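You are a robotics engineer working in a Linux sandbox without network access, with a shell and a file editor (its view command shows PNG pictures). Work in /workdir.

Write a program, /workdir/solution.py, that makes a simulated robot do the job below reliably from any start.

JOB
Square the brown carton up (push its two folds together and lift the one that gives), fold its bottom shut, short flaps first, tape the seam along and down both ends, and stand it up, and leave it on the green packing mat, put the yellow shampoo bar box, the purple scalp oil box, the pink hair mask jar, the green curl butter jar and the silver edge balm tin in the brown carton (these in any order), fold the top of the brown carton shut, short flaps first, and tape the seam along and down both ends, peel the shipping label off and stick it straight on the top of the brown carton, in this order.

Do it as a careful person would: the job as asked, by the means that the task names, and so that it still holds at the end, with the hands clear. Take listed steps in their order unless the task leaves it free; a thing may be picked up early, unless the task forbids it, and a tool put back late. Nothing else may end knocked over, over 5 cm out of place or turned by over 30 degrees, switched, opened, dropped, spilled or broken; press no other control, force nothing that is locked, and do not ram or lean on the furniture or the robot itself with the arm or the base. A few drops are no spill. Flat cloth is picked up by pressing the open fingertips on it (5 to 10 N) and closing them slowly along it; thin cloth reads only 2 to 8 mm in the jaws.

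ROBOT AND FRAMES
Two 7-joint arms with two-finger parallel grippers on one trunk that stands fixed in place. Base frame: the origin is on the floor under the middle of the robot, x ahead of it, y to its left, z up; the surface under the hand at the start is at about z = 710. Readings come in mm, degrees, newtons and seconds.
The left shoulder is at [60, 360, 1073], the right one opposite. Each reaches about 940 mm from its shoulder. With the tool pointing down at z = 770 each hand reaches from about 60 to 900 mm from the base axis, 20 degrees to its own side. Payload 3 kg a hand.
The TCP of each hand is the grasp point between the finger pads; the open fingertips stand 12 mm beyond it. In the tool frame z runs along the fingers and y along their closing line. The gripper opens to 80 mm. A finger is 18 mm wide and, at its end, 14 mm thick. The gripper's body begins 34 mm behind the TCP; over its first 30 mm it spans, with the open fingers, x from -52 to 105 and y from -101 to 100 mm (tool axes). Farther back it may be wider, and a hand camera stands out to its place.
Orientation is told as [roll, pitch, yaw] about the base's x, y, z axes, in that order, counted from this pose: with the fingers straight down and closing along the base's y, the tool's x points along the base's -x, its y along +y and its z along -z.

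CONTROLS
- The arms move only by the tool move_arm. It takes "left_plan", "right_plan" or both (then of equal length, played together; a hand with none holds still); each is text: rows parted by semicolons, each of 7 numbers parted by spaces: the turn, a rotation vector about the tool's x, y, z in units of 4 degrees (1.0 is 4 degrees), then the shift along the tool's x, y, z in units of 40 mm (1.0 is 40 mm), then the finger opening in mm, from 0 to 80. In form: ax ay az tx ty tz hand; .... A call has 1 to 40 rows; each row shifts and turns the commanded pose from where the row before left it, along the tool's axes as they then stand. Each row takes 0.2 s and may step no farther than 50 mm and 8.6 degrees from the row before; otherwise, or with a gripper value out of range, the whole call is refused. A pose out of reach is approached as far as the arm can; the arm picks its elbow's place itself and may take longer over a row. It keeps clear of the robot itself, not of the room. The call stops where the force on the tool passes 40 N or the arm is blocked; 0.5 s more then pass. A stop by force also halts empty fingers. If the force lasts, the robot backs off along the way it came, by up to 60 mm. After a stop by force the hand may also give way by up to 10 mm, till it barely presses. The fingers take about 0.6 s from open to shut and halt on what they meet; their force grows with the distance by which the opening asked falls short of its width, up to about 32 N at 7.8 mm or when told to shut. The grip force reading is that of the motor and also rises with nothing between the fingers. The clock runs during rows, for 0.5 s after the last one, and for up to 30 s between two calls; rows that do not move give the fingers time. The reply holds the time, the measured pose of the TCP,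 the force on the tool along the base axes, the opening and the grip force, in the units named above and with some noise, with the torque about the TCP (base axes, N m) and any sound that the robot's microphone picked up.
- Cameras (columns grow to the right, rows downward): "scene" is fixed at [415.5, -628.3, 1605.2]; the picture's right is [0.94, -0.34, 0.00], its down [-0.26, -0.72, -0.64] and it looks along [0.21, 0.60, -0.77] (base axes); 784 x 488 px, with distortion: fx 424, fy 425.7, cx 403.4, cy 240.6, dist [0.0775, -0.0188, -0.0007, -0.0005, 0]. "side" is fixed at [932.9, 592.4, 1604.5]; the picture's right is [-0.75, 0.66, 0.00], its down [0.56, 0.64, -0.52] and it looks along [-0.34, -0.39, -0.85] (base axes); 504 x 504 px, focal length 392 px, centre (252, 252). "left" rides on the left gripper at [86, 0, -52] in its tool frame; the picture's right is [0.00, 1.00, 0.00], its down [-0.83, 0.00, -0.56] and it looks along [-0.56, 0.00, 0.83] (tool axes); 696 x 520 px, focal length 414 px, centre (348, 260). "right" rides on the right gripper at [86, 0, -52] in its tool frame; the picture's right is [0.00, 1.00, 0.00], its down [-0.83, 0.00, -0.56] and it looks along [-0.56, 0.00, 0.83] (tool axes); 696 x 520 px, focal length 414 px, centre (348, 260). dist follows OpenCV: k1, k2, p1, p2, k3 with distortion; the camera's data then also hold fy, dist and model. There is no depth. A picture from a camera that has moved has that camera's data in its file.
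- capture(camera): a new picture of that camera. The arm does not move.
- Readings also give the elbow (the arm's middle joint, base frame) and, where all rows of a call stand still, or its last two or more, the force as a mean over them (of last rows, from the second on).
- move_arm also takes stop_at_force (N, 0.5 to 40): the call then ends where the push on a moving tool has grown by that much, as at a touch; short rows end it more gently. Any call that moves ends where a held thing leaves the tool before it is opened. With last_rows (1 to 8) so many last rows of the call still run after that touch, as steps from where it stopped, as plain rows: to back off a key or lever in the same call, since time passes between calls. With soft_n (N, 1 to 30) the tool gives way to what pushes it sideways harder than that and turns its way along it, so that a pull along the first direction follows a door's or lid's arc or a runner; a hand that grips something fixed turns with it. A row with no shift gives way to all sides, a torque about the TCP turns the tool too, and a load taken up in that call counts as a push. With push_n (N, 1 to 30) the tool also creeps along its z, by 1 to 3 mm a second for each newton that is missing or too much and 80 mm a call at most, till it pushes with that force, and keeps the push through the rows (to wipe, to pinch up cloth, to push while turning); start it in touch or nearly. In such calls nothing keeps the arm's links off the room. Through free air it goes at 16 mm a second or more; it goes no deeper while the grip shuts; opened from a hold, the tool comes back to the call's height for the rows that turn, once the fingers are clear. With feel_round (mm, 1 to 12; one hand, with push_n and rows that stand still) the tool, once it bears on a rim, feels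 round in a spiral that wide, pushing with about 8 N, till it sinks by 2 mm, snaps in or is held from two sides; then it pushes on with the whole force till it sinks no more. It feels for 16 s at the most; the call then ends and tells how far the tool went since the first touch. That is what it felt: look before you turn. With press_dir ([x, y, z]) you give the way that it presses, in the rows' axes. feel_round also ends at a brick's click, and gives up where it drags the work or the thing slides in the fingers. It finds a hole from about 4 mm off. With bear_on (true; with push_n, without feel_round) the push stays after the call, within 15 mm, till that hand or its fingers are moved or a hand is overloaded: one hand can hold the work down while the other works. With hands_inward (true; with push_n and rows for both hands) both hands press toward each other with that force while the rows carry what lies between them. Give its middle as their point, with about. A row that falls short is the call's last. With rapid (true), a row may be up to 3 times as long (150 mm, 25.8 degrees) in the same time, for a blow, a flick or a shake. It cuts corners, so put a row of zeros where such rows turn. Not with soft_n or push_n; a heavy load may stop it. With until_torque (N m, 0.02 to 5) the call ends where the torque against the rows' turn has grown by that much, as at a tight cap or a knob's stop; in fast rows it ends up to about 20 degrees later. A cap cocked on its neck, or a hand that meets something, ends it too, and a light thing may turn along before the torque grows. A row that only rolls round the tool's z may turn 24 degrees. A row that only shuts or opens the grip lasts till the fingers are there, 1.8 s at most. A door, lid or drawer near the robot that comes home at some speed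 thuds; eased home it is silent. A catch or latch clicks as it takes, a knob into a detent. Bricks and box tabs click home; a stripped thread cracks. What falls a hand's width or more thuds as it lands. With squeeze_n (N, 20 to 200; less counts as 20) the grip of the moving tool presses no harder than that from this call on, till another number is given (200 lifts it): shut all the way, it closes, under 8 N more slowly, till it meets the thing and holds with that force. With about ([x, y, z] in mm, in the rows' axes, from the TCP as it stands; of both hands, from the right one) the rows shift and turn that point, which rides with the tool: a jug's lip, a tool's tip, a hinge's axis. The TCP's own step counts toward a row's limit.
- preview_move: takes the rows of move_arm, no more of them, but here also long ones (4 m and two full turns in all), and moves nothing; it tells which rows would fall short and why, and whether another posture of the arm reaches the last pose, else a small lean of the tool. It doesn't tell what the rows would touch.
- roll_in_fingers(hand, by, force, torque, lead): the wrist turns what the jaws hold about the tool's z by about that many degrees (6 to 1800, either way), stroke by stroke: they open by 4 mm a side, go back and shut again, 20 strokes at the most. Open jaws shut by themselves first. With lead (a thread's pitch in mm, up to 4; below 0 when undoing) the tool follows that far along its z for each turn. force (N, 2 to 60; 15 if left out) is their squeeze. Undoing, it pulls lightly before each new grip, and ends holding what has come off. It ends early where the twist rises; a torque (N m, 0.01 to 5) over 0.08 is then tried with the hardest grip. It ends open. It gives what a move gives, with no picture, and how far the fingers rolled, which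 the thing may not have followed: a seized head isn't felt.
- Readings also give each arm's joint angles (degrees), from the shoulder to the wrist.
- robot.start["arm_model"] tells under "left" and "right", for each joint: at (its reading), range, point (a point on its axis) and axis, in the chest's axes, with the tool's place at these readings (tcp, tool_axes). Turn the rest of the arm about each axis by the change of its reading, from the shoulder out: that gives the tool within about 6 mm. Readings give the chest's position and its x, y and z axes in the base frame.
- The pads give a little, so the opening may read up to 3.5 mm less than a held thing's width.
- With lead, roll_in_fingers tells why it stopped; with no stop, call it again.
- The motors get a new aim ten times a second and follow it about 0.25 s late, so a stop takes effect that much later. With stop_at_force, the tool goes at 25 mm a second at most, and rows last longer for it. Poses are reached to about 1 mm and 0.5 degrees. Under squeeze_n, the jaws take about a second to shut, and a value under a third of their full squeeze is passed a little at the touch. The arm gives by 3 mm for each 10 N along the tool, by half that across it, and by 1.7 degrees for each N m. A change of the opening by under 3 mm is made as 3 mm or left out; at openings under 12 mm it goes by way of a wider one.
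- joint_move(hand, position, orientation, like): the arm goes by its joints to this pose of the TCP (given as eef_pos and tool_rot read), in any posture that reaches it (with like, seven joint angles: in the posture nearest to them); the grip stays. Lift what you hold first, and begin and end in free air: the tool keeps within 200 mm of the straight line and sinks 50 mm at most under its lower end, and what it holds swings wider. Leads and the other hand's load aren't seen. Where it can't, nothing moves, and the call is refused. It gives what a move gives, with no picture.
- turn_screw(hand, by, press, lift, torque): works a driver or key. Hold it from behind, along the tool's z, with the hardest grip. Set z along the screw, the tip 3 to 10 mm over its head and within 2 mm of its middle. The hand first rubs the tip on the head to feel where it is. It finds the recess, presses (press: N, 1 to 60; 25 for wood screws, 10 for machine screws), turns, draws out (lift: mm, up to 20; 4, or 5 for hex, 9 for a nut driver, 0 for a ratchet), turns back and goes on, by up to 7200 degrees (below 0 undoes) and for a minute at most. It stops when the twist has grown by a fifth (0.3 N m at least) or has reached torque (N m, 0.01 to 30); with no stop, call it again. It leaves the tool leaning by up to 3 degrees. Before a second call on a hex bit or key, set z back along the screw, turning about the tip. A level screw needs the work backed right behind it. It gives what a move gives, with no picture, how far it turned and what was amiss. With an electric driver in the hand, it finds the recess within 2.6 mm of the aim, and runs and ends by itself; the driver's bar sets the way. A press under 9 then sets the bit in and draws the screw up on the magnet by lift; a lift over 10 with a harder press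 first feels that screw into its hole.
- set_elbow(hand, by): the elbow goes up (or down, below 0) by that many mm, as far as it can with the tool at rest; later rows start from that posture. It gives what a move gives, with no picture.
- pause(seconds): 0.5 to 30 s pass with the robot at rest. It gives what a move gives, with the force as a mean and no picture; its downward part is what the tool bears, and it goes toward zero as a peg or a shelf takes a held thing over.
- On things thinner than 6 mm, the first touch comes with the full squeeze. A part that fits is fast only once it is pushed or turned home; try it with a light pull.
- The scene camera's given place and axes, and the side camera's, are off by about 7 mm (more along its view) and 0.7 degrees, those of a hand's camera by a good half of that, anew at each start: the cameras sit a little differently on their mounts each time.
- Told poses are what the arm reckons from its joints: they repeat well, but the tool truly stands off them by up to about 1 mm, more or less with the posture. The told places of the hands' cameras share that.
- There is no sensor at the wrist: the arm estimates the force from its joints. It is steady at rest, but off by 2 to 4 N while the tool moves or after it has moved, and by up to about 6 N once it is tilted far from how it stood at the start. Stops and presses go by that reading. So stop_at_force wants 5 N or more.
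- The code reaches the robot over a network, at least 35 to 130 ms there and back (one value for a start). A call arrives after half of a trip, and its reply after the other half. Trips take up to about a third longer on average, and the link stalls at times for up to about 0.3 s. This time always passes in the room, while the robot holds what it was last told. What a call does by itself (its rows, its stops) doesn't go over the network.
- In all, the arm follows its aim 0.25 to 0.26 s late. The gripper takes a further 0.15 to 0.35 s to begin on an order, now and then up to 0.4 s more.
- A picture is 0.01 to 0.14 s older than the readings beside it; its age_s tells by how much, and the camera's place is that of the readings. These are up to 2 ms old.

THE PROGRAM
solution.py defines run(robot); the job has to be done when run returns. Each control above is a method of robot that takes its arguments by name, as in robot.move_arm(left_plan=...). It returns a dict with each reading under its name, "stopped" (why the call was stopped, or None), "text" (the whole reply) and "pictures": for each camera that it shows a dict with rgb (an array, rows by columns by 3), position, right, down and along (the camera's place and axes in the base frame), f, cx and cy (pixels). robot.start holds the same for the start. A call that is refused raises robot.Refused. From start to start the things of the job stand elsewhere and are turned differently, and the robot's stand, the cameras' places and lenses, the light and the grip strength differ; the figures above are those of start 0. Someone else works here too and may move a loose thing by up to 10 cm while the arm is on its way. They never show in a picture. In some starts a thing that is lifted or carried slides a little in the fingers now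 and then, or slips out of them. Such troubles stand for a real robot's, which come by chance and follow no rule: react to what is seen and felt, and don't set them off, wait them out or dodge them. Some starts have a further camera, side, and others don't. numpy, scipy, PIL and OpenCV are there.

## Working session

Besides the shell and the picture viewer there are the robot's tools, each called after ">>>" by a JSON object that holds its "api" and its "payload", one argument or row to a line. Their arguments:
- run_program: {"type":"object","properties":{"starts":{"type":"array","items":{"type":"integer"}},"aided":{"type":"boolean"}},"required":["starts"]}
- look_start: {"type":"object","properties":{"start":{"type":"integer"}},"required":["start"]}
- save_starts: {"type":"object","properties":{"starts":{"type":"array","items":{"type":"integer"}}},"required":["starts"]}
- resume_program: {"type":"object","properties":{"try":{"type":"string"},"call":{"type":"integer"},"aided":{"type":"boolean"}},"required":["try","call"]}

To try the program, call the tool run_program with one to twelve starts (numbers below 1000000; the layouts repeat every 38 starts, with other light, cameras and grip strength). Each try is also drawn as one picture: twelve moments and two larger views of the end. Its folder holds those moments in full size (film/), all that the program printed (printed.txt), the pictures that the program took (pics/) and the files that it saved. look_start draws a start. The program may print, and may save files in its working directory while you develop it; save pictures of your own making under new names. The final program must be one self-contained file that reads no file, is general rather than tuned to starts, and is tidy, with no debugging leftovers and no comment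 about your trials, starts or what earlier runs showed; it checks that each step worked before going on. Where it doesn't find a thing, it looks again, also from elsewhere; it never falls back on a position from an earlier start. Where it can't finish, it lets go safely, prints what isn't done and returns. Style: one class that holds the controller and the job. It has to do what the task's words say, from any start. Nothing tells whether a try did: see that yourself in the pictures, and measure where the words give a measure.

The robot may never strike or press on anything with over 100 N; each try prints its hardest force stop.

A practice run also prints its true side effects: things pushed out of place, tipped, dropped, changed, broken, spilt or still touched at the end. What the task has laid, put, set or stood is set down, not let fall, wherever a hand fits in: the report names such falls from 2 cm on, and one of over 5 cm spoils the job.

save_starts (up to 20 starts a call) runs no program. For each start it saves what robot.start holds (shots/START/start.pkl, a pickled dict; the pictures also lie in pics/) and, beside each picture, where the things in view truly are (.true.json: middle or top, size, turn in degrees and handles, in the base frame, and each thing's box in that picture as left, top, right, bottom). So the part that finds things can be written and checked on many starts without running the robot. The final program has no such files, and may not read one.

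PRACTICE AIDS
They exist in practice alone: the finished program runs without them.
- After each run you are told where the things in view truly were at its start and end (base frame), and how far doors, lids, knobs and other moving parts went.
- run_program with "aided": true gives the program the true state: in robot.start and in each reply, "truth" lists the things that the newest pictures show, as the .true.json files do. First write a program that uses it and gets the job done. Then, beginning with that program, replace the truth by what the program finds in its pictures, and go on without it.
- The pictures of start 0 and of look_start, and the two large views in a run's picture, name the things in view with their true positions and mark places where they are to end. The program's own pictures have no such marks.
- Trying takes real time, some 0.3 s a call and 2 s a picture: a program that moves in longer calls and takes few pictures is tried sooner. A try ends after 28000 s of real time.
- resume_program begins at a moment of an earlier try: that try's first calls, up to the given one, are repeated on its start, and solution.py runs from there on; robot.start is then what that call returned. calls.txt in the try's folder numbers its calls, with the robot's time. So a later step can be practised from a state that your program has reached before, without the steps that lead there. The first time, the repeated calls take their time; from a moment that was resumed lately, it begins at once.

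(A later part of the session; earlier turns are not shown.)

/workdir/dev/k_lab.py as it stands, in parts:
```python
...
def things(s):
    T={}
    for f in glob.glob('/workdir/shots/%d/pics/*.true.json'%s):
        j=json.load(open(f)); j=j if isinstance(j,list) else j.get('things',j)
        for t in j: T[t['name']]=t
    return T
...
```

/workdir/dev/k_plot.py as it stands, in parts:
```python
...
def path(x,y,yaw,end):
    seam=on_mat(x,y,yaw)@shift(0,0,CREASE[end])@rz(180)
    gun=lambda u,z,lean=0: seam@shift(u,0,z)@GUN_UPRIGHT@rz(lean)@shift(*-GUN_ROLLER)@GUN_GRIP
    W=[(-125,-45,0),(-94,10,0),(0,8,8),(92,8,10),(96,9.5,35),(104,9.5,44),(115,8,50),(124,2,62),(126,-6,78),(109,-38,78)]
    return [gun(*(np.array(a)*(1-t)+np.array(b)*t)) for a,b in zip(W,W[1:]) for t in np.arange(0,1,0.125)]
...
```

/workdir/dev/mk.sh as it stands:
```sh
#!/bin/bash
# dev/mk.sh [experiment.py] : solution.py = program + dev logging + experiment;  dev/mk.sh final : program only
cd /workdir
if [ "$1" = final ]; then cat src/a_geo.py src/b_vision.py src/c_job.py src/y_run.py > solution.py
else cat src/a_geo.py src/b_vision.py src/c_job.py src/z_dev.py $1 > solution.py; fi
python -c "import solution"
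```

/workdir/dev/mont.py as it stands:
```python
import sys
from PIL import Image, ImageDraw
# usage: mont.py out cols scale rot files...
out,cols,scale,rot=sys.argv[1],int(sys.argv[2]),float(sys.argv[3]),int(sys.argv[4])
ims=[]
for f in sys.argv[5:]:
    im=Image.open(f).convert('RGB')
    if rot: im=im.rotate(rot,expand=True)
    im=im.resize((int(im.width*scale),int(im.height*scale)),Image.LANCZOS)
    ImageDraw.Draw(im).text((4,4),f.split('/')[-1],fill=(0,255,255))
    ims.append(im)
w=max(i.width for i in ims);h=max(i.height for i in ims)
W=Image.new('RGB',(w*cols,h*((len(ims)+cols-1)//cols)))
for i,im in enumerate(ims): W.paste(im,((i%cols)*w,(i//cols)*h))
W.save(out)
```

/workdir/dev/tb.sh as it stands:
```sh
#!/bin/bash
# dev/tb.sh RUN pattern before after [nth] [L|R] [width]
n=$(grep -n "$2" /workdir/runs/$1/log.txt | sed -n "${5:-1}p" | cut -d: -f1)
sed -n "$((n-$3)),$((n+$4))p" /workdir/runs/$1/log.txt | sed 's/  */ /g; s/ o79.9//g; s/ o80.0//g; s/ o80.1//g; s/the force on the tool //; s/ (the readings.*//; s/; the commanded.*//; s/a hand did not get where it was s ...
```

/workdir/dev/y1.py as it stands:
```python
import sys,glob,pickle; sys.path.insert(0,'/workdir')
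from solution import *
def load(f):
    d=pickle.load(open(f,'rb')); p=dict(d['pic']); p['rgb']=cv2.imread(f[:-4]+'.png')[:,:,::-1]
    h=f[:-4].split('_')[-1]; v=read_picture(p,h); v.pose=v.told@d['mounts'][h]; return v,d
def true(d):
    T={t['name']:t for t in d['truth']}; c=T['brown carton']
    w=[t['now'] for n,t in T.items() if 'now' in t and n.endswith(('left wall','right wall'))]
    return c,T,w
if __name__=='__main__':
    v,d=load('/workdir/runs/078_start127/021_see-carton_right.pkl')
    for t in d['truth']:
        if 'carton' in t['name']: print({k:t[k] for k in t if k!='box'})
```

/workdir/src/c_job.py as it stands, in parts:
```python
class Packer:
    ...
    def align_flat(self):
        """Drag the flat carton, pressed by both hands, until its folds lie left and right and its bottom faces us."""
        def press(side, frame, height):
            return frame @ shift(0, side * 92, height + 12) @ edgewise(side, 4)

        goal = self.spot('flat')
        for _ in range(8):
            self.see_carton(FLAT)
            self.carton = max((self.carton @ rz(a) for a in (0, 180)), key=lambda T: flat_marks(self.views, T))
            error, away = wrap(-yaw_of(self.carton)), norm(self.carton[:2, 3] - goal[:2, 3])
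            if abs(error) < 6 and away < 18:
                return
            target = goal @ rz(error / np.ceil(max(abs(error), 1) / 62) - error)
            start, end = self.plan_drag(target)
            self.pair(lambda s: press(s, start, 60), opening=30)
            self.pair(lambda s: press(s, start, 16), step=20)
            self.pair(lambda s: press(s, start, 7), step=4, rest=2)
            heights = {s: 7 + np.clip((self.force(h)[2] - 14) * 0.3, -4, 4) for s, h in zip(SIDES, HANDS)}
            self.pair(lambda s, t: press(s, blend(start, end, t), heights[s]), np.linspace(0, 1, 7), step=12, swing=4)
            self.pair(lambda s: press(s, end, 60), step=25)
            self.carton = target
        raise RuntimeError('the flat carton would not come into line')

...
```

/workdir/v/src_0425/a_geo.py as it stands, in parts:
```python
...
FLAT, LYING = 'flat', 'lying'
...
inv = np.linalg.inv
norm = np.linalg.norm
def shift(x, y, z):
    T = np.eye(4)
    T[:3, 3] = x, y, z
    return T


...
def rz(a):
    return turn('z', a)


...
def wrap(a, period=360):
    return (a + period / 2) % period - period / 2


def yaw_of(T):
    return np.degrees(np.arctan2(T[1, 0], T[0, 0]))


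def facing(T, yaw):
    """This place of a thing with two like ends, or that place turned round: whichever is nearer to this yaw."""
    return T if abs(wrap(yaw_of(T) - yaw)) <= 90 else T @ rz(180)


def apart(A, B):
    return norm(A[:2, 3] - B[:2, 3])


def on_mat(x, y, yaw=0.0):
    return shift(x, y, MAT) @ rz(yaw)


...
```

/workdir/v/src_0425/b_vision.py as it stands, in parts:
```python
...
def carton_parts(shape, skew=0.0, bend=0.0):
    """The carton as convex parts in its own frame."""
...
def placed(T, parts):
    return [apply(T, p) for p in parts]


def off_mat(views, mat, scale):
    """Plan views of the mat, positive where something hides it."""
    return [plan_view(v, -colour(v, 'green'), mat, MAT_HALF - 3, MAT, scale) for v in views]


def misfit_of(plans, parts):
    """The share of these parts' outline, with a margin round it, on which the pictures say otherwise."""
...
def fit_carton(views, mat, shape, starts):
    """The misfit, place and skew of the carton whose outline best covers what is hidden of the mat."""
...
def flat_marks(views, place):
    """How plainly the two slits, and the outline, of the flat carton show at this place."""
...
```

View /workdir/v/m.png

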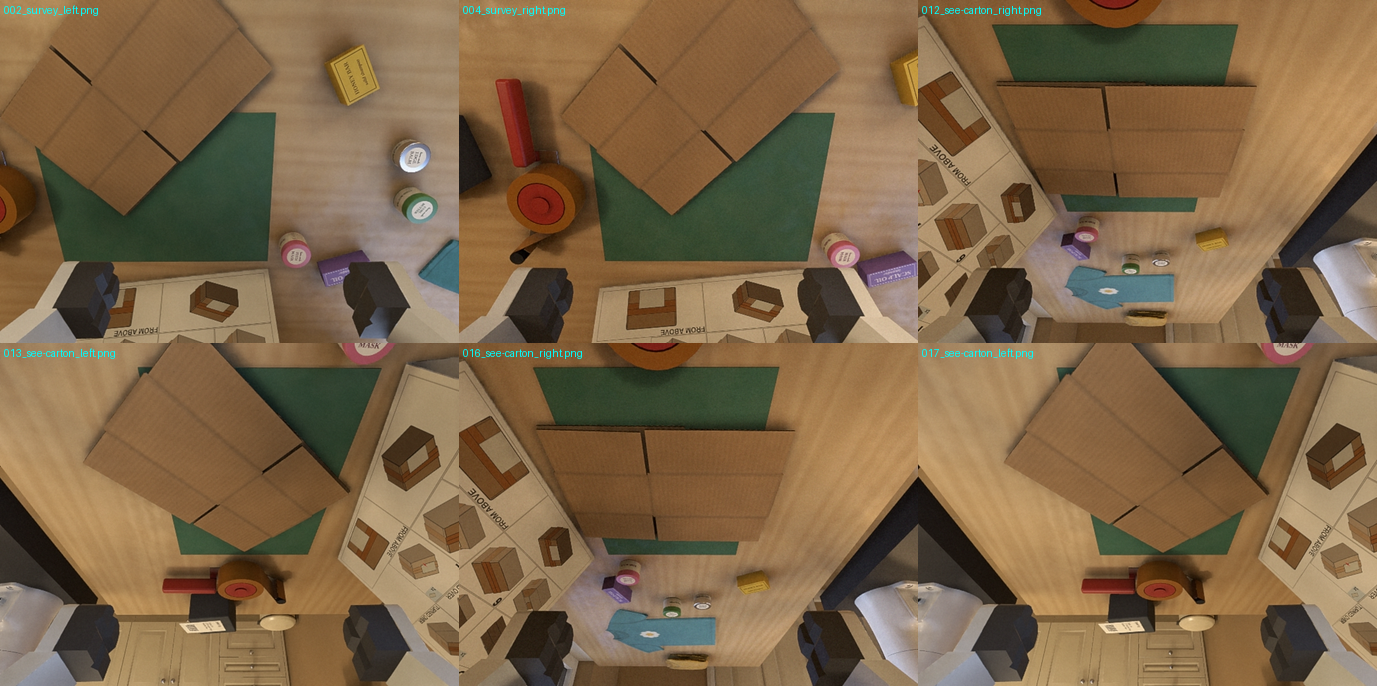

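```bash
cd /workdir && sed -n 256,420p src/b_vision.py
```

```text
def find_flat(views, mat):
    """The marks' score and the place of the flat carton, wherever it lies on or partly on the mat."""
    rough = off_mat(views, mat, 4.0)
    hidden = np.max([p.values for p in rough], 0) > 0
    middle = rough[0].grid[hidden].mean(0) if hidden.any() else mat
    found = []
    for yaw in range(0, 180, 20):
        _, p = climb(lambda p: cover(rough, placed(on_mat(*p), carton_parts(FLAT))), (*middle, yaw), (32, 32, 8), 3)
        if all(norm(p[:2] - q[:2]) > 10 or abs(wrap(p[2] - q[2], 180)) > 4 for q in found):
            found.append(p)
    fits = [fit_carton(views, mat, FLAT, [on_mat(*p)]) for p in found]
    rated = [(flat_marks(views, T @ rz(a)) - 8 * misfit, T @ rz(a)) for misfit, T, _ in fits for a in (0, 180)]
    return max(rated, key=lambda r: r[0])


def flutes(views, place, skew, end, axis, side, angle):
    """How strongly the ripple of cut board shows where the tip of this flap would be at about this angle."""
    tips = np.array([flap_corners(end, axis, side, angle + more)[1:3] for more in range(-22, 23, 2)])
    tips[..., 0] += tips[..., 1] * sind(skew)
    along = np.arange(int(0.84 * norm(tips[0, 0] - tips[0, 1])))
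    ripples = np.exp(2j * np.pi * along[:, None] / (FLUTE_PITCH * np.linspace(0.96, 1.04, 5))) / len(along)
    strength = 0
    for view in views:
        steps = np.nan_to_num(np.diff(along_lines(view, apply(place, tips), np.arange(-3, 4), len(along) + 1)))
        strength = strength + np.abs(np.clip(steps, -0.1, 0.1) @ ripples).max((1, 2))
    return strength.max()


def tape_shows(view, frame, places):
    """For each of these places along the frame's x: whether the colour there differs from the card on both sides."""
    bands = np.array([np.linspace(-46, -34, 7), np.linspace(-14, 14, 7), np.linspace(34, 46, 7)])
    points = apply(frame, [[(x + dx, y, 0) for dx in (-4, 0, 4) for y in band] for x in places for band in bands])
    hues = np.stack([np.median(sample(view, image, points), 1) for image in (view.warmth, view.tint)], 1).reshape(-1, 3, 2)
    return norm(hues[:, ::2] - hues[:, 1:2], axis=2).min(1) > 0.22


# ---------------------------------------------------------------------- the tape gun, the label and the goods


GUN_RED = [cuboid((-153, -24), (-28, -6), (-15, 15)), cylinder(35, 9, 37, (27,))]
GUN_BULK = np.vstack([GUN_RED[0], cylinder(35, 9, 54, (-29, 29)), cylinder(142, -52, 12, (-29, 29))])


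def mean_under(plan, values, points, hole=None):
    """For each cell: the mean of the values under this convex outline, less a hole, with its origin at the cell."""
    reach = int(np.abs(points[:, :2]).max() / plan.scale) + 1
    kernel = np.zeros((2 * reach + 1,) * 2, np.uint8)
    for corners, fill in ((points, 1), (hole, 0)):
        if corners is not None:
            cv2.fillConvexPoly(kernel, cv2.convexHull(np.int32((corners[:, 1::-1] / plan.scale + reach) * 16)), fill, shift=4)
    return cv2.filter2D(np.float32(values), -1, np.float32(kernel) / kernel.sum(), borderType=cv2.BORDER_CONSTANT)


def disc(radius):
    return cylinder(0, 0, radius, (0,))


def peak(plan, score):
    cell = np.unravel_index(score.argmax(), score.shape)
    return float(score[cell]), plan.grid[cell]


def resting(x, y, yaw, roll=0.0, pitch=0.0):
    """The tape gun with the middle of its roll over this point and its lowest point on the table."""
    T = shift(x, y, 0) @ rz(yaw) @ ry(pitch) @ rx(roll) @ shift(-35, -9, 0)
    return raised(T, TABLE - apply(T, GUN_BULK)[:, 2].min())


def match(plans, parts):
    """Up to 1: how well the outline of these parts agrees with the evidence."""
    return cover(plans, parts) / sum(max(outline(p, parts).sum(), (p.values > 0).sum(), 1) * p.scale ** 2 for p in plans)


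def find_gun(views, middle):
    """How well the red handle and hub of the tape gun show, and its place. From two sides, a gun that lies askew is told too."""
    def score(plans):
        return lambda p: cover(plans, placed(resting(*p), GUN_RED)) - 12 * np.abs(p[3:]).sum()

    reds = [colour(v, 'red') for v in views]
    rough = [plan_view(v, red, middle, 320, 760, 3.0) for v, red in zip(views, reds)]
    _, hub = peak(rough[0], sum(mean_under(p, np.maximum(p.values, 0), disc(36)) for p in rough))
    fine = [plan_view(v, red, hub, 240, 750) for v, red in zip(views, reds)]
    strides = np.array([8, 8, 8, 8, 8]) * (np.arange(5) < (5 if len(views) > 1 else 3))
    tries = [climb(score(rough), (*hub, yaw, 0, 0), 2 * strides, 2) for yaw in range(0, 360, 30)]
    _, p = climb(score(fine), max(tries, key=lambda t: t[0])[1], strides / 2, 4)
    return match(fine, placed(resting(*p), GUN_RED)), resting(*p)


def rectangle(xs, ys):
    return cuboid(xs, ys, (0,))[[0, 1, 3, 2]]


def sides_of(corners):
    return np.stack([corners, np.roll(corners, 1, 0)], 1)


def fit_label(view, place):
    """How much brighter the label is than what lies around it, edge by edge, and the place where that is most."""
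    def steps(p):
        edges = apply(shift(*p[:2], place[2, 3]) @ rz(p[2]), sides_of(rectangle((-57, 57), (-38, 38))))
        light = along_lines(view, edges, (-2, -1, 1, 2))
        return np.nan_to_num(np.clip(light[:, 2:].mean(1) - light[:, :2].mean(1), -0.8, 0.8)).mean(1)

    _, p = climb(lambda p: steps(p).sum(), (*place[:2, 3], yaw_of(place)), (4, 4, 4), 5)
    return steps(p), shift(*p[:2], place[2, 3]) @ rz(p[2])


def find_label(view, middle):
    """How plainly a bright label shows on the dark feeder (about 1 at best), and its place."""
    plan = plan_view(view, view.light - np.median(view.light), middle, 320, FEEDER_TOP, 3.0)
    margins = [rectangle((-20, 80), (43, 55)), rectangle((-20, 80), (-55, -43)), rectangle((62, 80), (-55, 55))]
    found = []
    for yaw in range(-180, 180, 6):
        label, *around = (mean_under(plan, plan.values, apply(rz(yaw), r)) for r in [rectangle((-54, 54), (-35, 35))] + margins)
        found.append((*peak(plan, label - np.max(around, 0)), yaw))
    contrast, spot, yaw = max(found, key=lambda f: f[0])
    return contrast / 1.2, fit_label(view, shift(*spot, FEEDER_TOP) @ rz(yaw))[1]


def find_box(view, name, middle, half, floor):
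    """How well the best outline of this box matches its colour (up to 1), the middle of its top, and its size as it lies."""
    evidence = cv2.morphologyEx(colour(view, name.split()[0]), cv2.MORPH_CLOSE, np.ones((7, 7)))
    rough = plan_view(view, evidence, middle, half, floor + 25, 3.0)
    _, spot = peak(rough, mean_under(rough, np.maximum(rough.values, 0), disc(26)))
    plan = plan_view(view, evidence, spot, 90, floor + 25)
    fits = []
    for size in {s for s in itertools.permutations(GOODS[name]) if s[0] >= s[1]}:
        def parts(p):
            return placed(shift(*p[:2], floor) @ rz(p[2]), [cuboid(*np.outer(size[:2], (-0.5, 0.5)), (0, size[2]))])

        tries = [climb(lambda p: cover([plan], parts(p)), (*spot, yaw), (8, 8, 16), 5) for yaw in (0, 60, 120)]
        _, p = max(tries, key=lambda t: t[0])
        fits.append((match([plan], parts(p)) - 0.06 * (size != GOODS[name]), shift(*p[:2], floor + size[2]) @ rz(p[2]), size))
    return max(fits, key=lambda f: f[0])


def find_lid(view, name, middle, half, floor):
    """How plainly the lid of this jar or tin shows (up to 1), the middle of its top, and its size."""
    size = GOODS[name]
    plan = plan_view(view, view.free, middle, half, floor + size[2])
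    points = np.dstack([plan.grid, np.full(plan.values.shape, plan.z)])
    light, warmth, tint = (sample(view, image, points) for image in (view.light, view.warmth, view.tint))
    seen = cv2.erode(plan.values, np.ones((5, 5))) > 0.99
    slopes = [(cv2.Sobel(c, -1, 0, 1) + 1j * cv2.Sobel(c, -1, 1, 0)) / 8 * seen for c in (light, warmth, tint)]
    edges = sum(s ** 2 for s in slopes) / (sum(np.abs(s) ** 2 for s in slopes) + 0.02 ** 2)
    around = np.arange(-30, 31)[:, None] + 1j * np.arange(-30, 31)

    def circle(radius):
        kernel = np.maximum(1 - np.abs(np.abs(around) - radius) / 1.5, 0) * np.exp(2j * np.angle(around))
        kernel /= np.abs(kernel).sum()
        return sum(cv2.filter2D(np.float32(part(edges)), -1, np.float32(part(kernel))) for part in (np.real, np.imag))

    rims = {n: mean_under(plan, sample(view, colour(view, n) > 0, points), disc(24), disc(19)) for n in ('pink', 'green')}
    rim = rims.get(name.split()[0], 1 - sum(rims.values()))
    print_on_it = np.minimum(mean_under(plan, np.abs(slopes[0]), disc(11)) / 0.025, 1)
    score, spot = peak(plan, (circle(17) + circle(size[0] / 2 - 0.5)) / 2 * np.clip(1.5 * rim - 0.2, 0, 1) * print_on_it)
    return score, shift(*spot, plan.z), size


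def find_good(view, name, middle, half=280, floor=TABLE):
    return (find_box if 'box' in name else find_lid)(view, name, middle, half, floor)
```

```bash
cd /workdir && cp -r src v/src_0700 && python - <<'E'
import re
p='src/b_vision.py'; s=open(p).read()
s=s.replace('''def find_flat(views, mat):''','''def settle_flat(views, mat, place):
    """Tell the flat carton's ends apart. Where it lies right across the mat, its marks also tell how far along it is."""
    plans = off_mat(views, mat, 1.0)

    def merit(y, turned):
        T = place @ shift(0, y, 0) @ rz(turned)
        return flat_marks(views, T) - 8 * misfit_of(plans, placed(T, carton_parts(FLAT))) - abs(y) / 2000 - turned / 1800, T

    return max((merit(y, turned) for y in range(-72, 73, 4) for turned in (0, 180)), key=lambda m: m[0])[1]


def find_flat(views, mat):''')
open(p,'w').write(s)
p='src/c_job.py'; s=open(p).read()
s=s.replace('''            self.carton = max((self.carton @ rz(a) for a in (0, 180)), key=lambda T: flat_marks(self.views, T))
''','''            self.carton = settle_flat(self.views, self.mat, self.carton)
''')
open(p,'w').write(s)
E
dev/mk.sh; cat > dev/y7.py <<'E'
import sys; sys.path.insert(0,'/workdir/dev')
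from y1 import *
import time
for f in sorted(glob.glob('/workdir/runs/07[38]_*/*see-carton_right.pkl')):
    d=pickle.load(open(f,'rb'))
    if d['shape']!='flat' or not d['truth']: continue
    T={t['name']:t for t in d['truth']}; c=T.get('brown carton')
    w=[t['now'] for n,t in T.items() if n.endswith(('left wall','right wall'))]
    if not c or c['tilt']>3 or not w or w[0]>5: continue
    P0=on_mat(*c['centre'][:2],c['yaw']+90)@shift(0,-75,0)
    n=int(f.split('/')[-1][:3]); g=glob.glob(f.rsplit('/',1)[0]+'/%03d_see-carton_left.pkl'%(n-1))[0]
    views=[load(g)[0],load(f)[0]]
    m,P,_=fit_carton(views,d['mat'],FLAT,[facing(d['guess'],yaw_of(P0))]); t=time.time()
    o=[]
    for a in (0,180):
        Q=settle_flat(views,d['mat'],P@rz(a)); o.append((np.round((inv(P0)@Q)[:2,3]).astype(int).tolist(),int(round(wrap(yaw_of(Q)-yaw_of(P0))))))
    e=np.round((inv(P0)@P)[:2,3]).astype(int).tolist()
    if max(map(abs,e))>4 or any(max(map(abs,x[0]))>4 or abs(x[1])>3 for x in o) or o[0][0]!=e: print(f[14:31],'yaw %.0f'%yaw_of(P0),'fit',e,'settled',o,'%.1fs'%(time.time()-t))
print('done')
E
python dev/y7.py
```

```text
073_start12/009_s yaw -59 fit [1, -2] settled [([1, -6], 0), ([1, -6], 0)] 0.2s
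073_start2/009_se yaw -7 fit [-4, -5] settled [([-4, -5], 0), ([-4, -5], 0)] 0.2s
073_start21/010_s yaw -115 fit [55, 57] settled [([55, 57], 91), ([55, 57], -89)] 0.2s
078_start124/009_ yaw -18 fit [2, -8] settled [([2, -8], 0), ([2, -8], 0)] 0.3s
done
```

```bash
cd /workdir && sed -i "s/    if not c or c\['tilt'\]>3 or not w or w\[0\]>5: continue/    if not c or c['tilt']>3: continue/; s/07\[38\]_\*/07[348]_*/" dev/y7.py && python dev/y7.py; grep LOOK runs/073_start21/log.txt | head -5 | cut -c1-120; grep LOOK runs/074_start21/log.txt | head -5 | cut -c1-120
```

```text
073_start12/009_s yaw -59 fit [1, -2] settled [([1, -6], 0), ([1, -6], 0)] 0.2s
073_start2/009_se yaw -7 fit [-4, -5] settled [([-4, -5], 0), ([-4, -5], 0)] 0.2s
073_start2/013_se yaw 1 fit [1, 112] settled [([0, 40], 179), ([0, 40], 179)] 0.2s
073_start21/010_s yaw -115 fit [55, 57] settled [([55, 57], 91), ([55, 57], -89)] 0.2s
073_start27/012_s yaw 0 fit [12, 115] settled [([12, 47], -180), ([12, 47], -180)] 0.2s
073_start3/013_se yaw 1 fit [2, 116] settled [([2, 44], -180), ([2, 44], -180)] 0.3s
073_start30/016_s yaw 0 fit [1, 116] settled [([1, 112], 0), ([1, 112], 0)] 0.3s
073_start5/013_se yaw -5 fit [15, 129] settled [([17, 101], 5), ([12, 157], -175)] 0.3s
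073_start9/013_se yaw 2 fit [11, 117] settled [([10, 81], -2), ([12, 141], 178)] 0.2s
078_start115/013_ yaw -5 fit [30, 57] settled [([9, 18], -29), ([5, 11], 151)] 0.2s
078_start120/012_ yaw -90 fit [1, 0] settled [([1, -4], 0), ([1, -4], 0)] 0.2s
078_start120/016_ yaw -91 fit [1, 46] settled [([1, -2], 1), ([1, -2], 1)] 0.2s
078_start120/020_ yaw -90 fit [1, 6] settled [([1, -2], 0), ([1, -2], 0)] 0.3s
078_start120/024_ yaw -91 fit [1, -28] settled [([1, -4], 1), ([1, -4], 1)] 0.2s
078_start120/030_ yaw -90 fit [0, -35] settled [([0, -3], 0), ([0, -3], 0)] 0.2s
078_start120/034_ yaw -90 fit [-1, 46] settled [([0, 2], 0), ([0, 2], 0)] 0.2s
078_start120/038_ yaw -90 fit [-1, -23] settled [([-1, -3], -1), ([-1, -3], -1)] 0.2s
078_start120/042_ yaw -90 fit [1, -18] settled [([1, 2], 1), ([1, 2], 1)] 0.2s
078_start120/050_ yaw 1 fit [0, 129] settled [([0, 153], 180), ([0, 153], 180)] 0.3s
078_start121/013_ yaw -103 fit [1, 10] settled [([1, -6], 0), ([1, -6], 0)] 0.3s
078_start121/019_ yaw 0 fit [35, 136] settled [([35, 148], -180), ([35, 148], -180)] 0.3s
078_start122/013_ yaw -1 fit [1, 118] settled [([1, 46], -180), ([1, 46], -180)] 0.2s
078_start124/009_ yaw -18 fit [2, -8] settled [([2, -8], 0), ([2, -8], 0)] 0.2s
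078_start124/013_ yaw -2 fit [-1, 120] settled [([0, 92], 2), ([-2, 148], -178)] 0.2s
078_start125/013_ yaw 0 fit [30, 120] settled [([30, 88], 0), ([30, 148], -180)] 0.2s
078_start127/013_ yaw 1 fit [0, 126] settled [([0, 154], 180), ([0, 154], 180)] 0.2s
078_start130/011_ yaw 1 fit [11, 123] settled [([10, 91], -1), ([11, 151], 179)] 0.2s
done
LOOK 8 flat [490,-173] -90.5 skew 0 off [2,2] -0 C[566,-174,714] y179 t0
LOOK 10 flat [489,-230] -23.8 skew 0 off [-116,-184] 22 C[529,-187,715] y155 t1 lw=2
LOOK 12 flat [644,23] 13.7 skew 0 off [40,68] 90 C[662,-55,714] y103 t0
LOOK 14 flat [607,-43] -111.6 skew 0 off [3,2] -1 C[678,-73,714] y159 t0
LOOK 16 flat [605,-46] -56.1 skew 0 off [1,0] -0 C[668,-4,714] y-146 t0 rw=2
LOOK 102 ('bottom', 90, 0) [599,-99] -2.8 skew 4 off [-2,-1] -2 C[595,-176,838] y-1 t90 bbf=51 fbf=50 lbf=90 lw=87
LOOK 117 ('bottom', 90, 90) [601,-105] -1.5 skew 4 off [2,-6] 1 C[599,-181,838] y1 t90 bbf=90 fbf=90 lbf=90 lw=87 rbf=90
```

```bash
cd /workdir && cat > dev/y8.py <<'E'
import sys; sys.path.insert(0,'/workdir/dev')
from y1 import *
ms=[]
for f in sorted(glob.glob('/workdir/runs/07[348]_*/*see-carton_right.pkl')):
    d=pickle.load(open(f,'rb'))
    if d['shape']!='flat' or not d['truth']: continue
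    T={t['name']:t for t in d['truth']}; c=T.get('brown carton'); b=T.get('brown carton back wall')
    if not c or c['tilt']>3 or (b and b['now']<170): continue
    P0=on_mat(*c['centre'][:2],c['yaw']+90)@shift(0,-75,0)
    n=int(f.split('/')[-1][:3]); g=glob.glob(f.rsplit('/',1)[0]+'/%03d_see-carton_left.pkl'%(n-1))[0]
    views=[load(g)[0],load(f)[0]]
    m,P,_=fit_carton(views,d['mat'],FLAT,[facing(d['guess'],yaw_of(P0))])
    Q=settle_flat(views,d['mat'],P); k=flat_marks(views,Q); ms.append(k)
    err=lambda Q:(np.round((inv(P0)@Q)[:2,3]).astype(int).tolist(),int(round(wrap(yaw_of(Q)-yaw_of(P0)))))
    if k<1.0:
        s,R=find_flat(views,d['mat']); R=settle_flat(views,d['mat'],R)
        print(f[14:31],'yaw %.0f'%yaw_of(P0),'marks %.2f'%k,err(Q),'global %.2f'%flat_marks(views,R),err(R))
print(np.round(np.sort(ms),2))
E
python dev/y8.py
```

```text
073_start21/010_s yaw -115 marks 0.22 ([55, 57], 91) global 1.39 ([2, 2], 1)
[0.22 1.33 1.38 1.38 1.39 1.4  1.4  1.41 1.42 1.43 1.43 1.43 1.43 1.43
 1.43 1.43 1.43 1.43 1.44 1.44 1.44 1.44 1.44 1.44 1.44 1.44 1.44 1.44
 1.44 1.45 1.45 1.45 1.45 1.45 1.45 1.45 1.45 1.45 1.45 1.45 1.45 1.46
 1.46 1.46 1.46 1.46 1.46 1.46 1.46 1.46 1.46 1.47 1.47 1.47 1.47 1.47
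 1.48 1.48 1.49 1.49 1.49 1.49 1.49 1.49 1.5  1.5 ]
```

```bash
cd /workdir && NOC= dev/tb.sh 073_start21 "LOOK 10" 9 8 1 X 200; python dev/mont.py v/m.png 3 0.66 0 runs/073_start21/00[34]_*.png runs/073_start21/010_*.png; python - <<'E'
import sys; sys.path.insert(0,'/workdir/dev')
from k_lab import *
for s in range(38):
    T=things(s); c=T.get('brown carton'); m=T['green packing mat']['top']
    P=on_mat(*c['centre'][:2],c['yaw']+90)@shift(0,-75,0)
    d=P[:2,3]-m[:2]
    if norm(d)>110: print(s,m[:2],np.round(d),round(yaw_of(P)))
E
```

```text
 42 #23 align_flat:972 [653,32,726] F[2,-1,0] M0.3 o29.8 | [574,-137,736] F[-9,-9,16] M0.17 o31.1 C[574,-133,714] y180 t0 lw=2 
 51 #24 align_flat:972 [654,65,726] F[3,0,-2] M0.36 o29.8 | [605,-103,736] F[1,1,6] M0.13 o29.9 C[600,-106,714] y-177 t0 lw=2 
 59 #25 align_flat:972 [645,-54,730] F[2,3,-1] M0.28 o29.9 | [521,-186,738] F[0,-1,1] M0.16 o30.2 C[539,-172,714] y163 t0 lw=2 
 68 #26 align_flat:972 [653,41,727] F[1,1,-1] M0.14 o29.8 | [587,-121,736] F[0,-1,3] M0.11 o30.1 C[567,-149,714] y170 t0 lw=2 
 76 #27 align_flat:972 [648,-4,729] F[1,1,0] M0.2 o29.8 | [556,-151,737] F[0,-2,0] M0.01 o30.2 C[544,-169,714] y163 t0 lw=2 
 82 #28 align_flat:972 [642,-80,730] F[3,1,0] M0.39 o29.8 | [505,-202,740] F[0,1,0] M0.0 o30.2 C[529,-187,714] y155 t0 lw=2 
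 84 #29 align_flat:973 [658,108,780] F[2,0,0] M0.27 o29.8 | [634,-74,786] F[-1,-1,0] M-0.23 o30.2 C[529,-187,715] y155 t1 lw=2 
 86 #30 step_back:802 [658,110,986] F[2,1,0] M0.34 o29.8 | [634,-74,993] F[0,-1,0] M0.07 o30.2 C[529,-187,715] y155 t1 lw=2 
 88 #31 step_back:803 [572,189,1026] F[3,0,-1] M0.32 o79.4 | [572,-282,1033] F[-1,0,0] M-0.18 C[529,-187,715] y155 t1 lw=2 
LOOK 10 flat [489,-230] -23.8 skew 0 off [-116,-184] 22 C[529,-187,715] y155 t1 lw=2
 91 #34 align_flat:968 [483,-71,781] F[2,0,-1] M0.23 o30.2 | [604,-209,786] F[0,0,1] M-0.18 o29.5 C[529,-187,715] y155 t1 lw=2 
 92 #35 align_flat:969 [483,-72,737] F[-1,2,6] M0.32 o30.2 | [604,-209,743] F[0,-2,0] M0.03 o29.5 C[530,-187,714] y156 t0 lw=2 
 93 #36 align_flat:970 [484,-72,737] F[-4,6,20] M0.47 o30.2 | [603,-209,734] F[-1,0,1] M-0.06 o29.5 C[530,-187,714] y156 t0 lw=2 
MOVED yellow shampoo bar box [631,221,725] [665,248,725] 0
MOVED purple scalp oil box [730,212,727] [754,227,727] 0
MOVED silver edge balm tin [368,53,724] [388,100,724] 0
 99 #37 align_flat:972 [726,53,737] F[-2,-4,12] M0.38 o30.7 | [691,-125,733] F[-3,-3,7] M-0.11 o29.8 C[662,-55,714] y103 t0 lw=2 
 100 #38 align_flat:973 [726,55,780] F[0,2,-2] M0.14 o30.2 | [690,-126,787] F[-1,-1,2] M-0.17 o29.5 C[662,-55,714] y103 t0 lw=2 
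1 [760.0, 155.0] [-126.   47.] -57
4 [610.0, -45.0] [-182.    3.] -84Traceback (most recent call last):
  File "<stdin>", line 5, in <module>
TypeError: 'NoneType' object is not subscriptable
```

View /workdir/v/m.png

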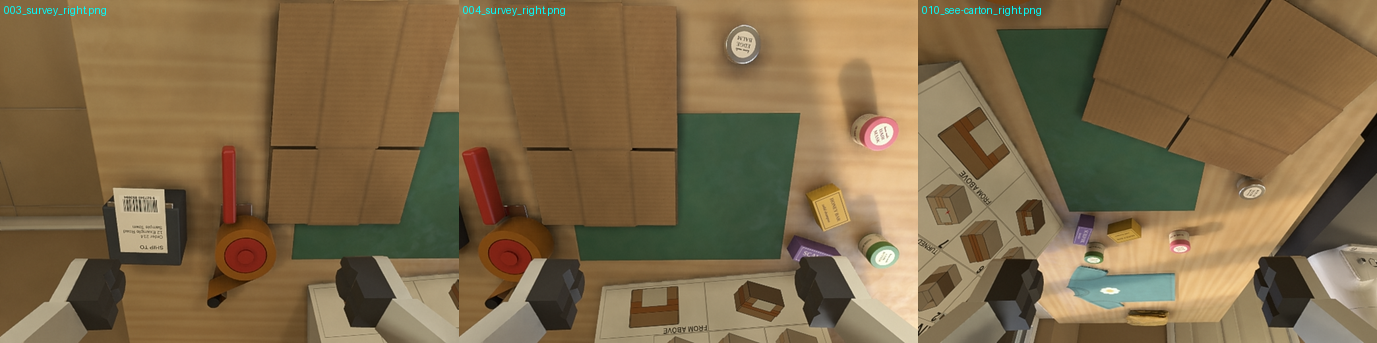

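```bash
cd /workdir && NOC= dev/tb.sh 073_start21 "LOOK 8" 0 7 1 X 230; diff <(sed -n '/def move/,/def row/p' runs/073_start21/solution.py) <(sed -n '/def move/,/def row/p' src/c_job.py); diff <(sed -n '/def plan_drag/,/def square_up/p' runs/073_start21/solution.py) <(sed -n '/def plan_drag/,/def square_up/p' src/c_job.py)
```

```text
LOOK 8 flat [490,-173] -90.5 skew 0 off [2,2] -0 C[566,-174,714] y179 t0
 27 #18 align_flat:968 [638,-103,786] F[1,0,-1] M0.19 o29.8 | [492,-215,784] F[0,-2,0] M0.04 o30.2 C[566,-174,714] y179 t0 lw=2 
 29 #19 align_flat:969 [638,-103,741] F[4,1,-2] M0.45 o29.8 | [492,-215,740] F[-1,-2,-1] M-0.11 o30.2 C[566,-174,714] y179 t0 lw=2 
 30 #20 align_flat:970 [638,-103,733] F[2,2,2] M0.47 o30.2 | [492,-214,737] F[-5,-2,14] M-0.06 o30.2 C[566,-174,714] y179 t0 lw=2 
 32 #21 align_flat:972 [642,-80,734] F[2,0,1] M0.44 o29.8 | [506,-202,738] F[0,0,4] M0.06 o30.2 C[571,-159,714] y-180 t0 lw=2 stopped in row 6 (right hand): passed its limit at 40 N
 q [36,61,1,75,4,46,-104] [16,30,3,140,1,6,-25]
 34 #22 align_flat:972 [646,-65,733] F[2,1,2] M0.22 o29.8 | [515,-194,738] F[1,-3,3] M-0.17 o30.2 C[572,-154,714] y180 t0 btf=2 lw=2 stopped in row 6 (right hand): passed its limit at 40 N
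 q [35,59,1,78,5,44,-103] [16,31,4,138,0,8,-26]
26c26
<             self.carton = max((self.carton @ rz(a) for a in (0, 180)), key=lambda T: flat_marks(self.views, T))
---
>             self.carton = settle_flat(self.views, self.mat, self.carton)
```

```bash
cd /workdir; cat src/a_geo.py; cat src/y_run.py; cat dev/mk.sh; wc src/*
```

```text
"""Erect, fill, tape and label a carton with two arms. Lengths are in mm, angles in degrees, forces in N."""
import contextlib
import itertools
import re
from types import SimpleNamespace

import cv2
import numpy as np
from scipy import ndimage
from scipy.optimize import least_squares
from scipy.spatial.transform import Rotation

HANDS = ('left', 'right')
SIDES = (1, -1)
DOWN = np.diag([-1.0, 1.0, -1.0, 1.0])
SHOULDER = np.array([60.0, 360.0, 1073.0])
EASY_JOINTS = [0, 10, 0, 120, 0, 60, 0]

TABLE, MAT = 710.0, 712.0
MAT_HALF = np.array([145.0, 200.0])

# The carton between its creases: half length, half width, wall height, flap length and board thickness.
LONG, WIDE, WALL, FLAP, BOARD = 105.0, 75.0, 101.0, 75.0, 3.5
FLAT_HALF = np.array([WALL / 2 + FLAP, LONG + WIDE])
FLUTE_PITCH = 7.6
# Height of the upper long creases over the mat, by which end is up.
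CREASE = {'bottom': 176.7, 'top': 102.7}

# Its shapes: the end that is up, and how far its short and its long flaps are folded in.
FLAT, LYING = 'flat', 'lying'
TUBE, BOTTOM_SHORTS, BOTTOM_ROOF, BOTTOM_SHUT = (('bottom', *a) for a in ((0, 0), (90, 0), (90, 52), (90, 90)))
UPRIGHT, SPREAD, OPEN_WIDE, TOP_SHORTS, TOP_ROOF, TOP_SHUT = (
    ('top', *a) for a in ((0, 0), (4, -12), (-82, -12), (62, -10), (90, 52), (90, 90)))

# Length, width (across the jaws) and height.
GOODS = {'silver tin': (50, 50, 28), 'yellow box': (68, 50, 30), 'pink jar': (52, 52, 42),
         'purple box': (90, 34, 34), 'green jar': (52, 52, 42)}
# Place along the carton, sideways tilt of the hand, and lowest height of the TCP.
SLOTS = {'silver tin': (-58, -15, 762), 'yellow box': (58, 15, 762), 'pink jar': (-3, -3, 762),
         'purple box': (-3, -3, 789), 'green jar': (56, 8, 785)}
LEAN = 13.0

inv = np.linalg.inv
norm = np.linalg.norm


def shift(x, y, z):
    T = np.eye(4)
    T[:3, 3] = x, y, z
    return T


def turn(axis, degrees):
    T = np.eye(4)
    T[:3, :3] = Rotation.from_euler(axis, degrees, degrees=True).as_matrix()
    return T


def rx(a):
    return turn('x', a)


def ry(a):
    return turn('y', a)


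def rz(a):
    return turn('z', a)


def sind(a):
    return np.sin(np.radians(a))


def cosd(a):
    return np.cos(np.radians(a))


def wrap(a, period=360):
    return (a + period / 2) % period - period / 2


def yaw_of(T):
    return np.degrees(np.arctan2(T[1, 0], T[0, 0]))


def facing(T, yaw):
    """This place of a thing with two like ends, or that place turned round: whichever is nearer to this yaw."""
    return T if abs(wrap(yaw_of(T) - yaw)) <= 90 else T @ rz(180)


def apart(A, B):
    return norm(A[:2, 3] - B[:2, 3])


def on_mat(x, y, yaw=0.0):
    return shift(x, y, MAT) @ rz(yaw)


def apply(T, points):
    return np.asarray(points, float) @ T[:3, :3].T + T[:3, 3]


def angle_between(A, B):
    return np.degrees(Rotation.from_matrix(A[:3, :3].T @ B[:3, :3]).magnitude())


def blend(A, B, t):
    T = shift(*(A[:3, 3] * (1 - t) + B[:3, 3] * t))
    T[:3, :3] = A[:3, :3] @ Rotation.from_rotvec(t * Rotation.from_matrix(A[:3, :3].T @ B[:3, :3]).as_rotvec()).as_matrix()
    return T


def raised(T, dz):
    return shift(0, 0, dz) @ T


def edgewise(side, tilt=0.0):
    """Fingers side by side along x, camera outward, the hand leaning toward its own side."""
    return rx(-side * tilt) @ rz(-side * 90) @ DOWN


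def touch(point, normal, R):
    """The pose with orientation R whose leading fingertip edge lies on a surface at this point."""
    corner = min((R[:3, :3] @ [x, 0, 12] for x in (-9, 9)), key=lambda c: c @ normal)
    return shift(*(np.asarray(point, float) - corner)) @ R


def outer_face(frame, side, half, angle, radius, tilt, gap=0.0, along=0.0):
    """Fingertips on the outside of a flap that hinges at y = side * half and is folded in by this angle."""
    normal = np.array([0, cosd(angle), sind(angle)])
    point = np.array([along, half - radius * sind(angle), radius * cosd(angle)]) + (BOARD + gap) * normal
    return frame @ rz(90 - 90 * side) @ touch(point, normal, edgewise(1, tilt))


def inner_face(frame, side, angle, gap=0.0, radius=55.0):
    """Fingertips on the inside of a short flap that is bent outward by this angle."""
    normal = np.array([0, -cosd(angle), sind(angle)])
    point = np.array([0, LONG + radius * sind(angle), radius * cosd(angle)]) + gap * normal
    return frame @ rz(90 - 90 * side) @ touch(point, normal, edgewise(1, max(angle - 90, 0) / 3))


def short_push(frame, side, angle, gap=0.0, radius=42.0):
    """One finger on a short flap, the other outside the wall, so that the flap can go deep into the carton."""
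    y = LONG - radius * sind(angle) + (BOARD + gap) * cosd(angle)
    z = radius * cosd(angle) + (BOARD + gap) * sind(angle)
    return frame @ shift(22, side * y, z) @ rx(-side * 5) @ shift(0, side * (54 if angle < 85 else 42), 12) @ DOWN


def long_pinch(frame, side, height=62.0, spread=0.0):
    """The jaws over a long flap that is bent outward by spread."""
    return frame @ rz(90 - 90 * side) @ shift(-55, WIDE + BOARD / 2, 0) @ rx(-spread) @ shift(0, 0, height) @ DOWN


def grasp(place, yaw, lean, tilt):
    return shift(*place[:3, 3]) @ rz(yaw) @ ry(lean) @ rx(tilt) @ DOWN


def wrist_allows(place, yaw):
    """Whether the left hand can turn to this yaw there."""
    return -195 < yaw - np.degrees(np.arctan2(place[1, 3] - SHOULDER[1], place[0, 3] - SHOULDER[0])) < 105


def arm_spheres(T):
    """Rough balls (x, y, z, radius) around the open left hand, its wrist and its forearm; None when out of reach."""
    hand = [(0, s * y, z, r) for s in SIDES for y, z, r in ((47, 4, 9), (48, -9, 10), (52, -22, 12))]
    hand += [(0, y, z, 22) for y in np.linspace(-81, 81, 7) for z in (-54, -92)]
    hand += [(-38, 0, -63, 18), (93, 0, -66, 21), (55, 0, -85, 14), (0, 0, -135, 46), (0, 0, -175, 48), (0, 0, -215, 52)]
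    hand = np.array(hand, float)
    axis = T[:3, 2]
    wrist = T[:3, 3] - 207 * axis
    out = wrist - SHOULDER
    out -= axis * (out @ axis)
    joint = wrist - 88 * out / norm(out)
    line = joint - SHOULDER
    reach = norm(line)
    if not 260 < reach < 716:
        return None
    line /= reach
    up = np.array([0, 0, 1.0]) - line * line[2]
    ahead = (reach ** 2 + 327 ** 2 - 393 ** 2) / (2 * reach)
    elbow = SHOULDER + ahead * line + np.sqrt(327 ** 2 - ahead ** 2) * up / norm(up)
    if (joint - elbow) @ axis < -0.35 * 393:
        return None
    arm = [np.r_[joint + t * (elbow - joint), 64] for t in (0, 0.2, 0.4, 0.6)] + [np.r_[(joint + wrist) / 2, 56]]
    return np.vstack([np.c_[apply(T, hand[:, :3]), hand[:, 3]], arm])


def clearance(spheres, frame, half):
    """Least distance from the balls to the box with this middle and these half sizes."""
    d = np.abs(apply(inv(frame), spheres[:, :3])) - half
    return (norm(np.maximum(d, 0), axis=1) + np.minimum(d.max(1), 0) - spheres[:, 3]).min()


# The tape gun in its own frame (lying, x from the handle to the roller), and that frame when it stands on its roller.
# The hand leans back until the handle lies against its camera, so that the gun cannot droop in the jaws.
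GUN_HANDLE = shift(-39, -17, 0)
GUN_GRIP = GUN_HANDLE @ DOWN @ ry(-17.5)
GUN_ROLLER = np.array([142.0, -52.0, 0.0])
GUN_UPRIGHT = np.array([[0, -1, 0, 0], [0, 0, 1, 0], [-1, 0, 0, 0], [0, 0, 0, 1.0]])

FEEDER_MIDDLE = np.array([26.0, 0.0])
FEEDER_TOP = 785.0


def run(robot):
    Packer(robot).run()
#!/bin/bash
# dev/mk.sh [experiment.py] : solution.py = program + dev logging + experiment;  dev/mk.sh final : program only
cd /workdir
if [ "$1" = final ]; then cat src/a_geo.py src/b_vision.py src/c_job.py src/y_run.py > solution.py
else cat src/a_geo.py src/b_vision.py src/c_job.py src/z_dev.py $1 > solution.py; fi
python -c "import solution"
  203  1213  7324 src/a_geo.py
  428  2942 21715 src/b_vision.py
  951  5883 49084 src/c_job.py
    4     3    42 src/y_run.py
   70   661  5422 src/z_dev.py
 1656 10702 83587 total
```

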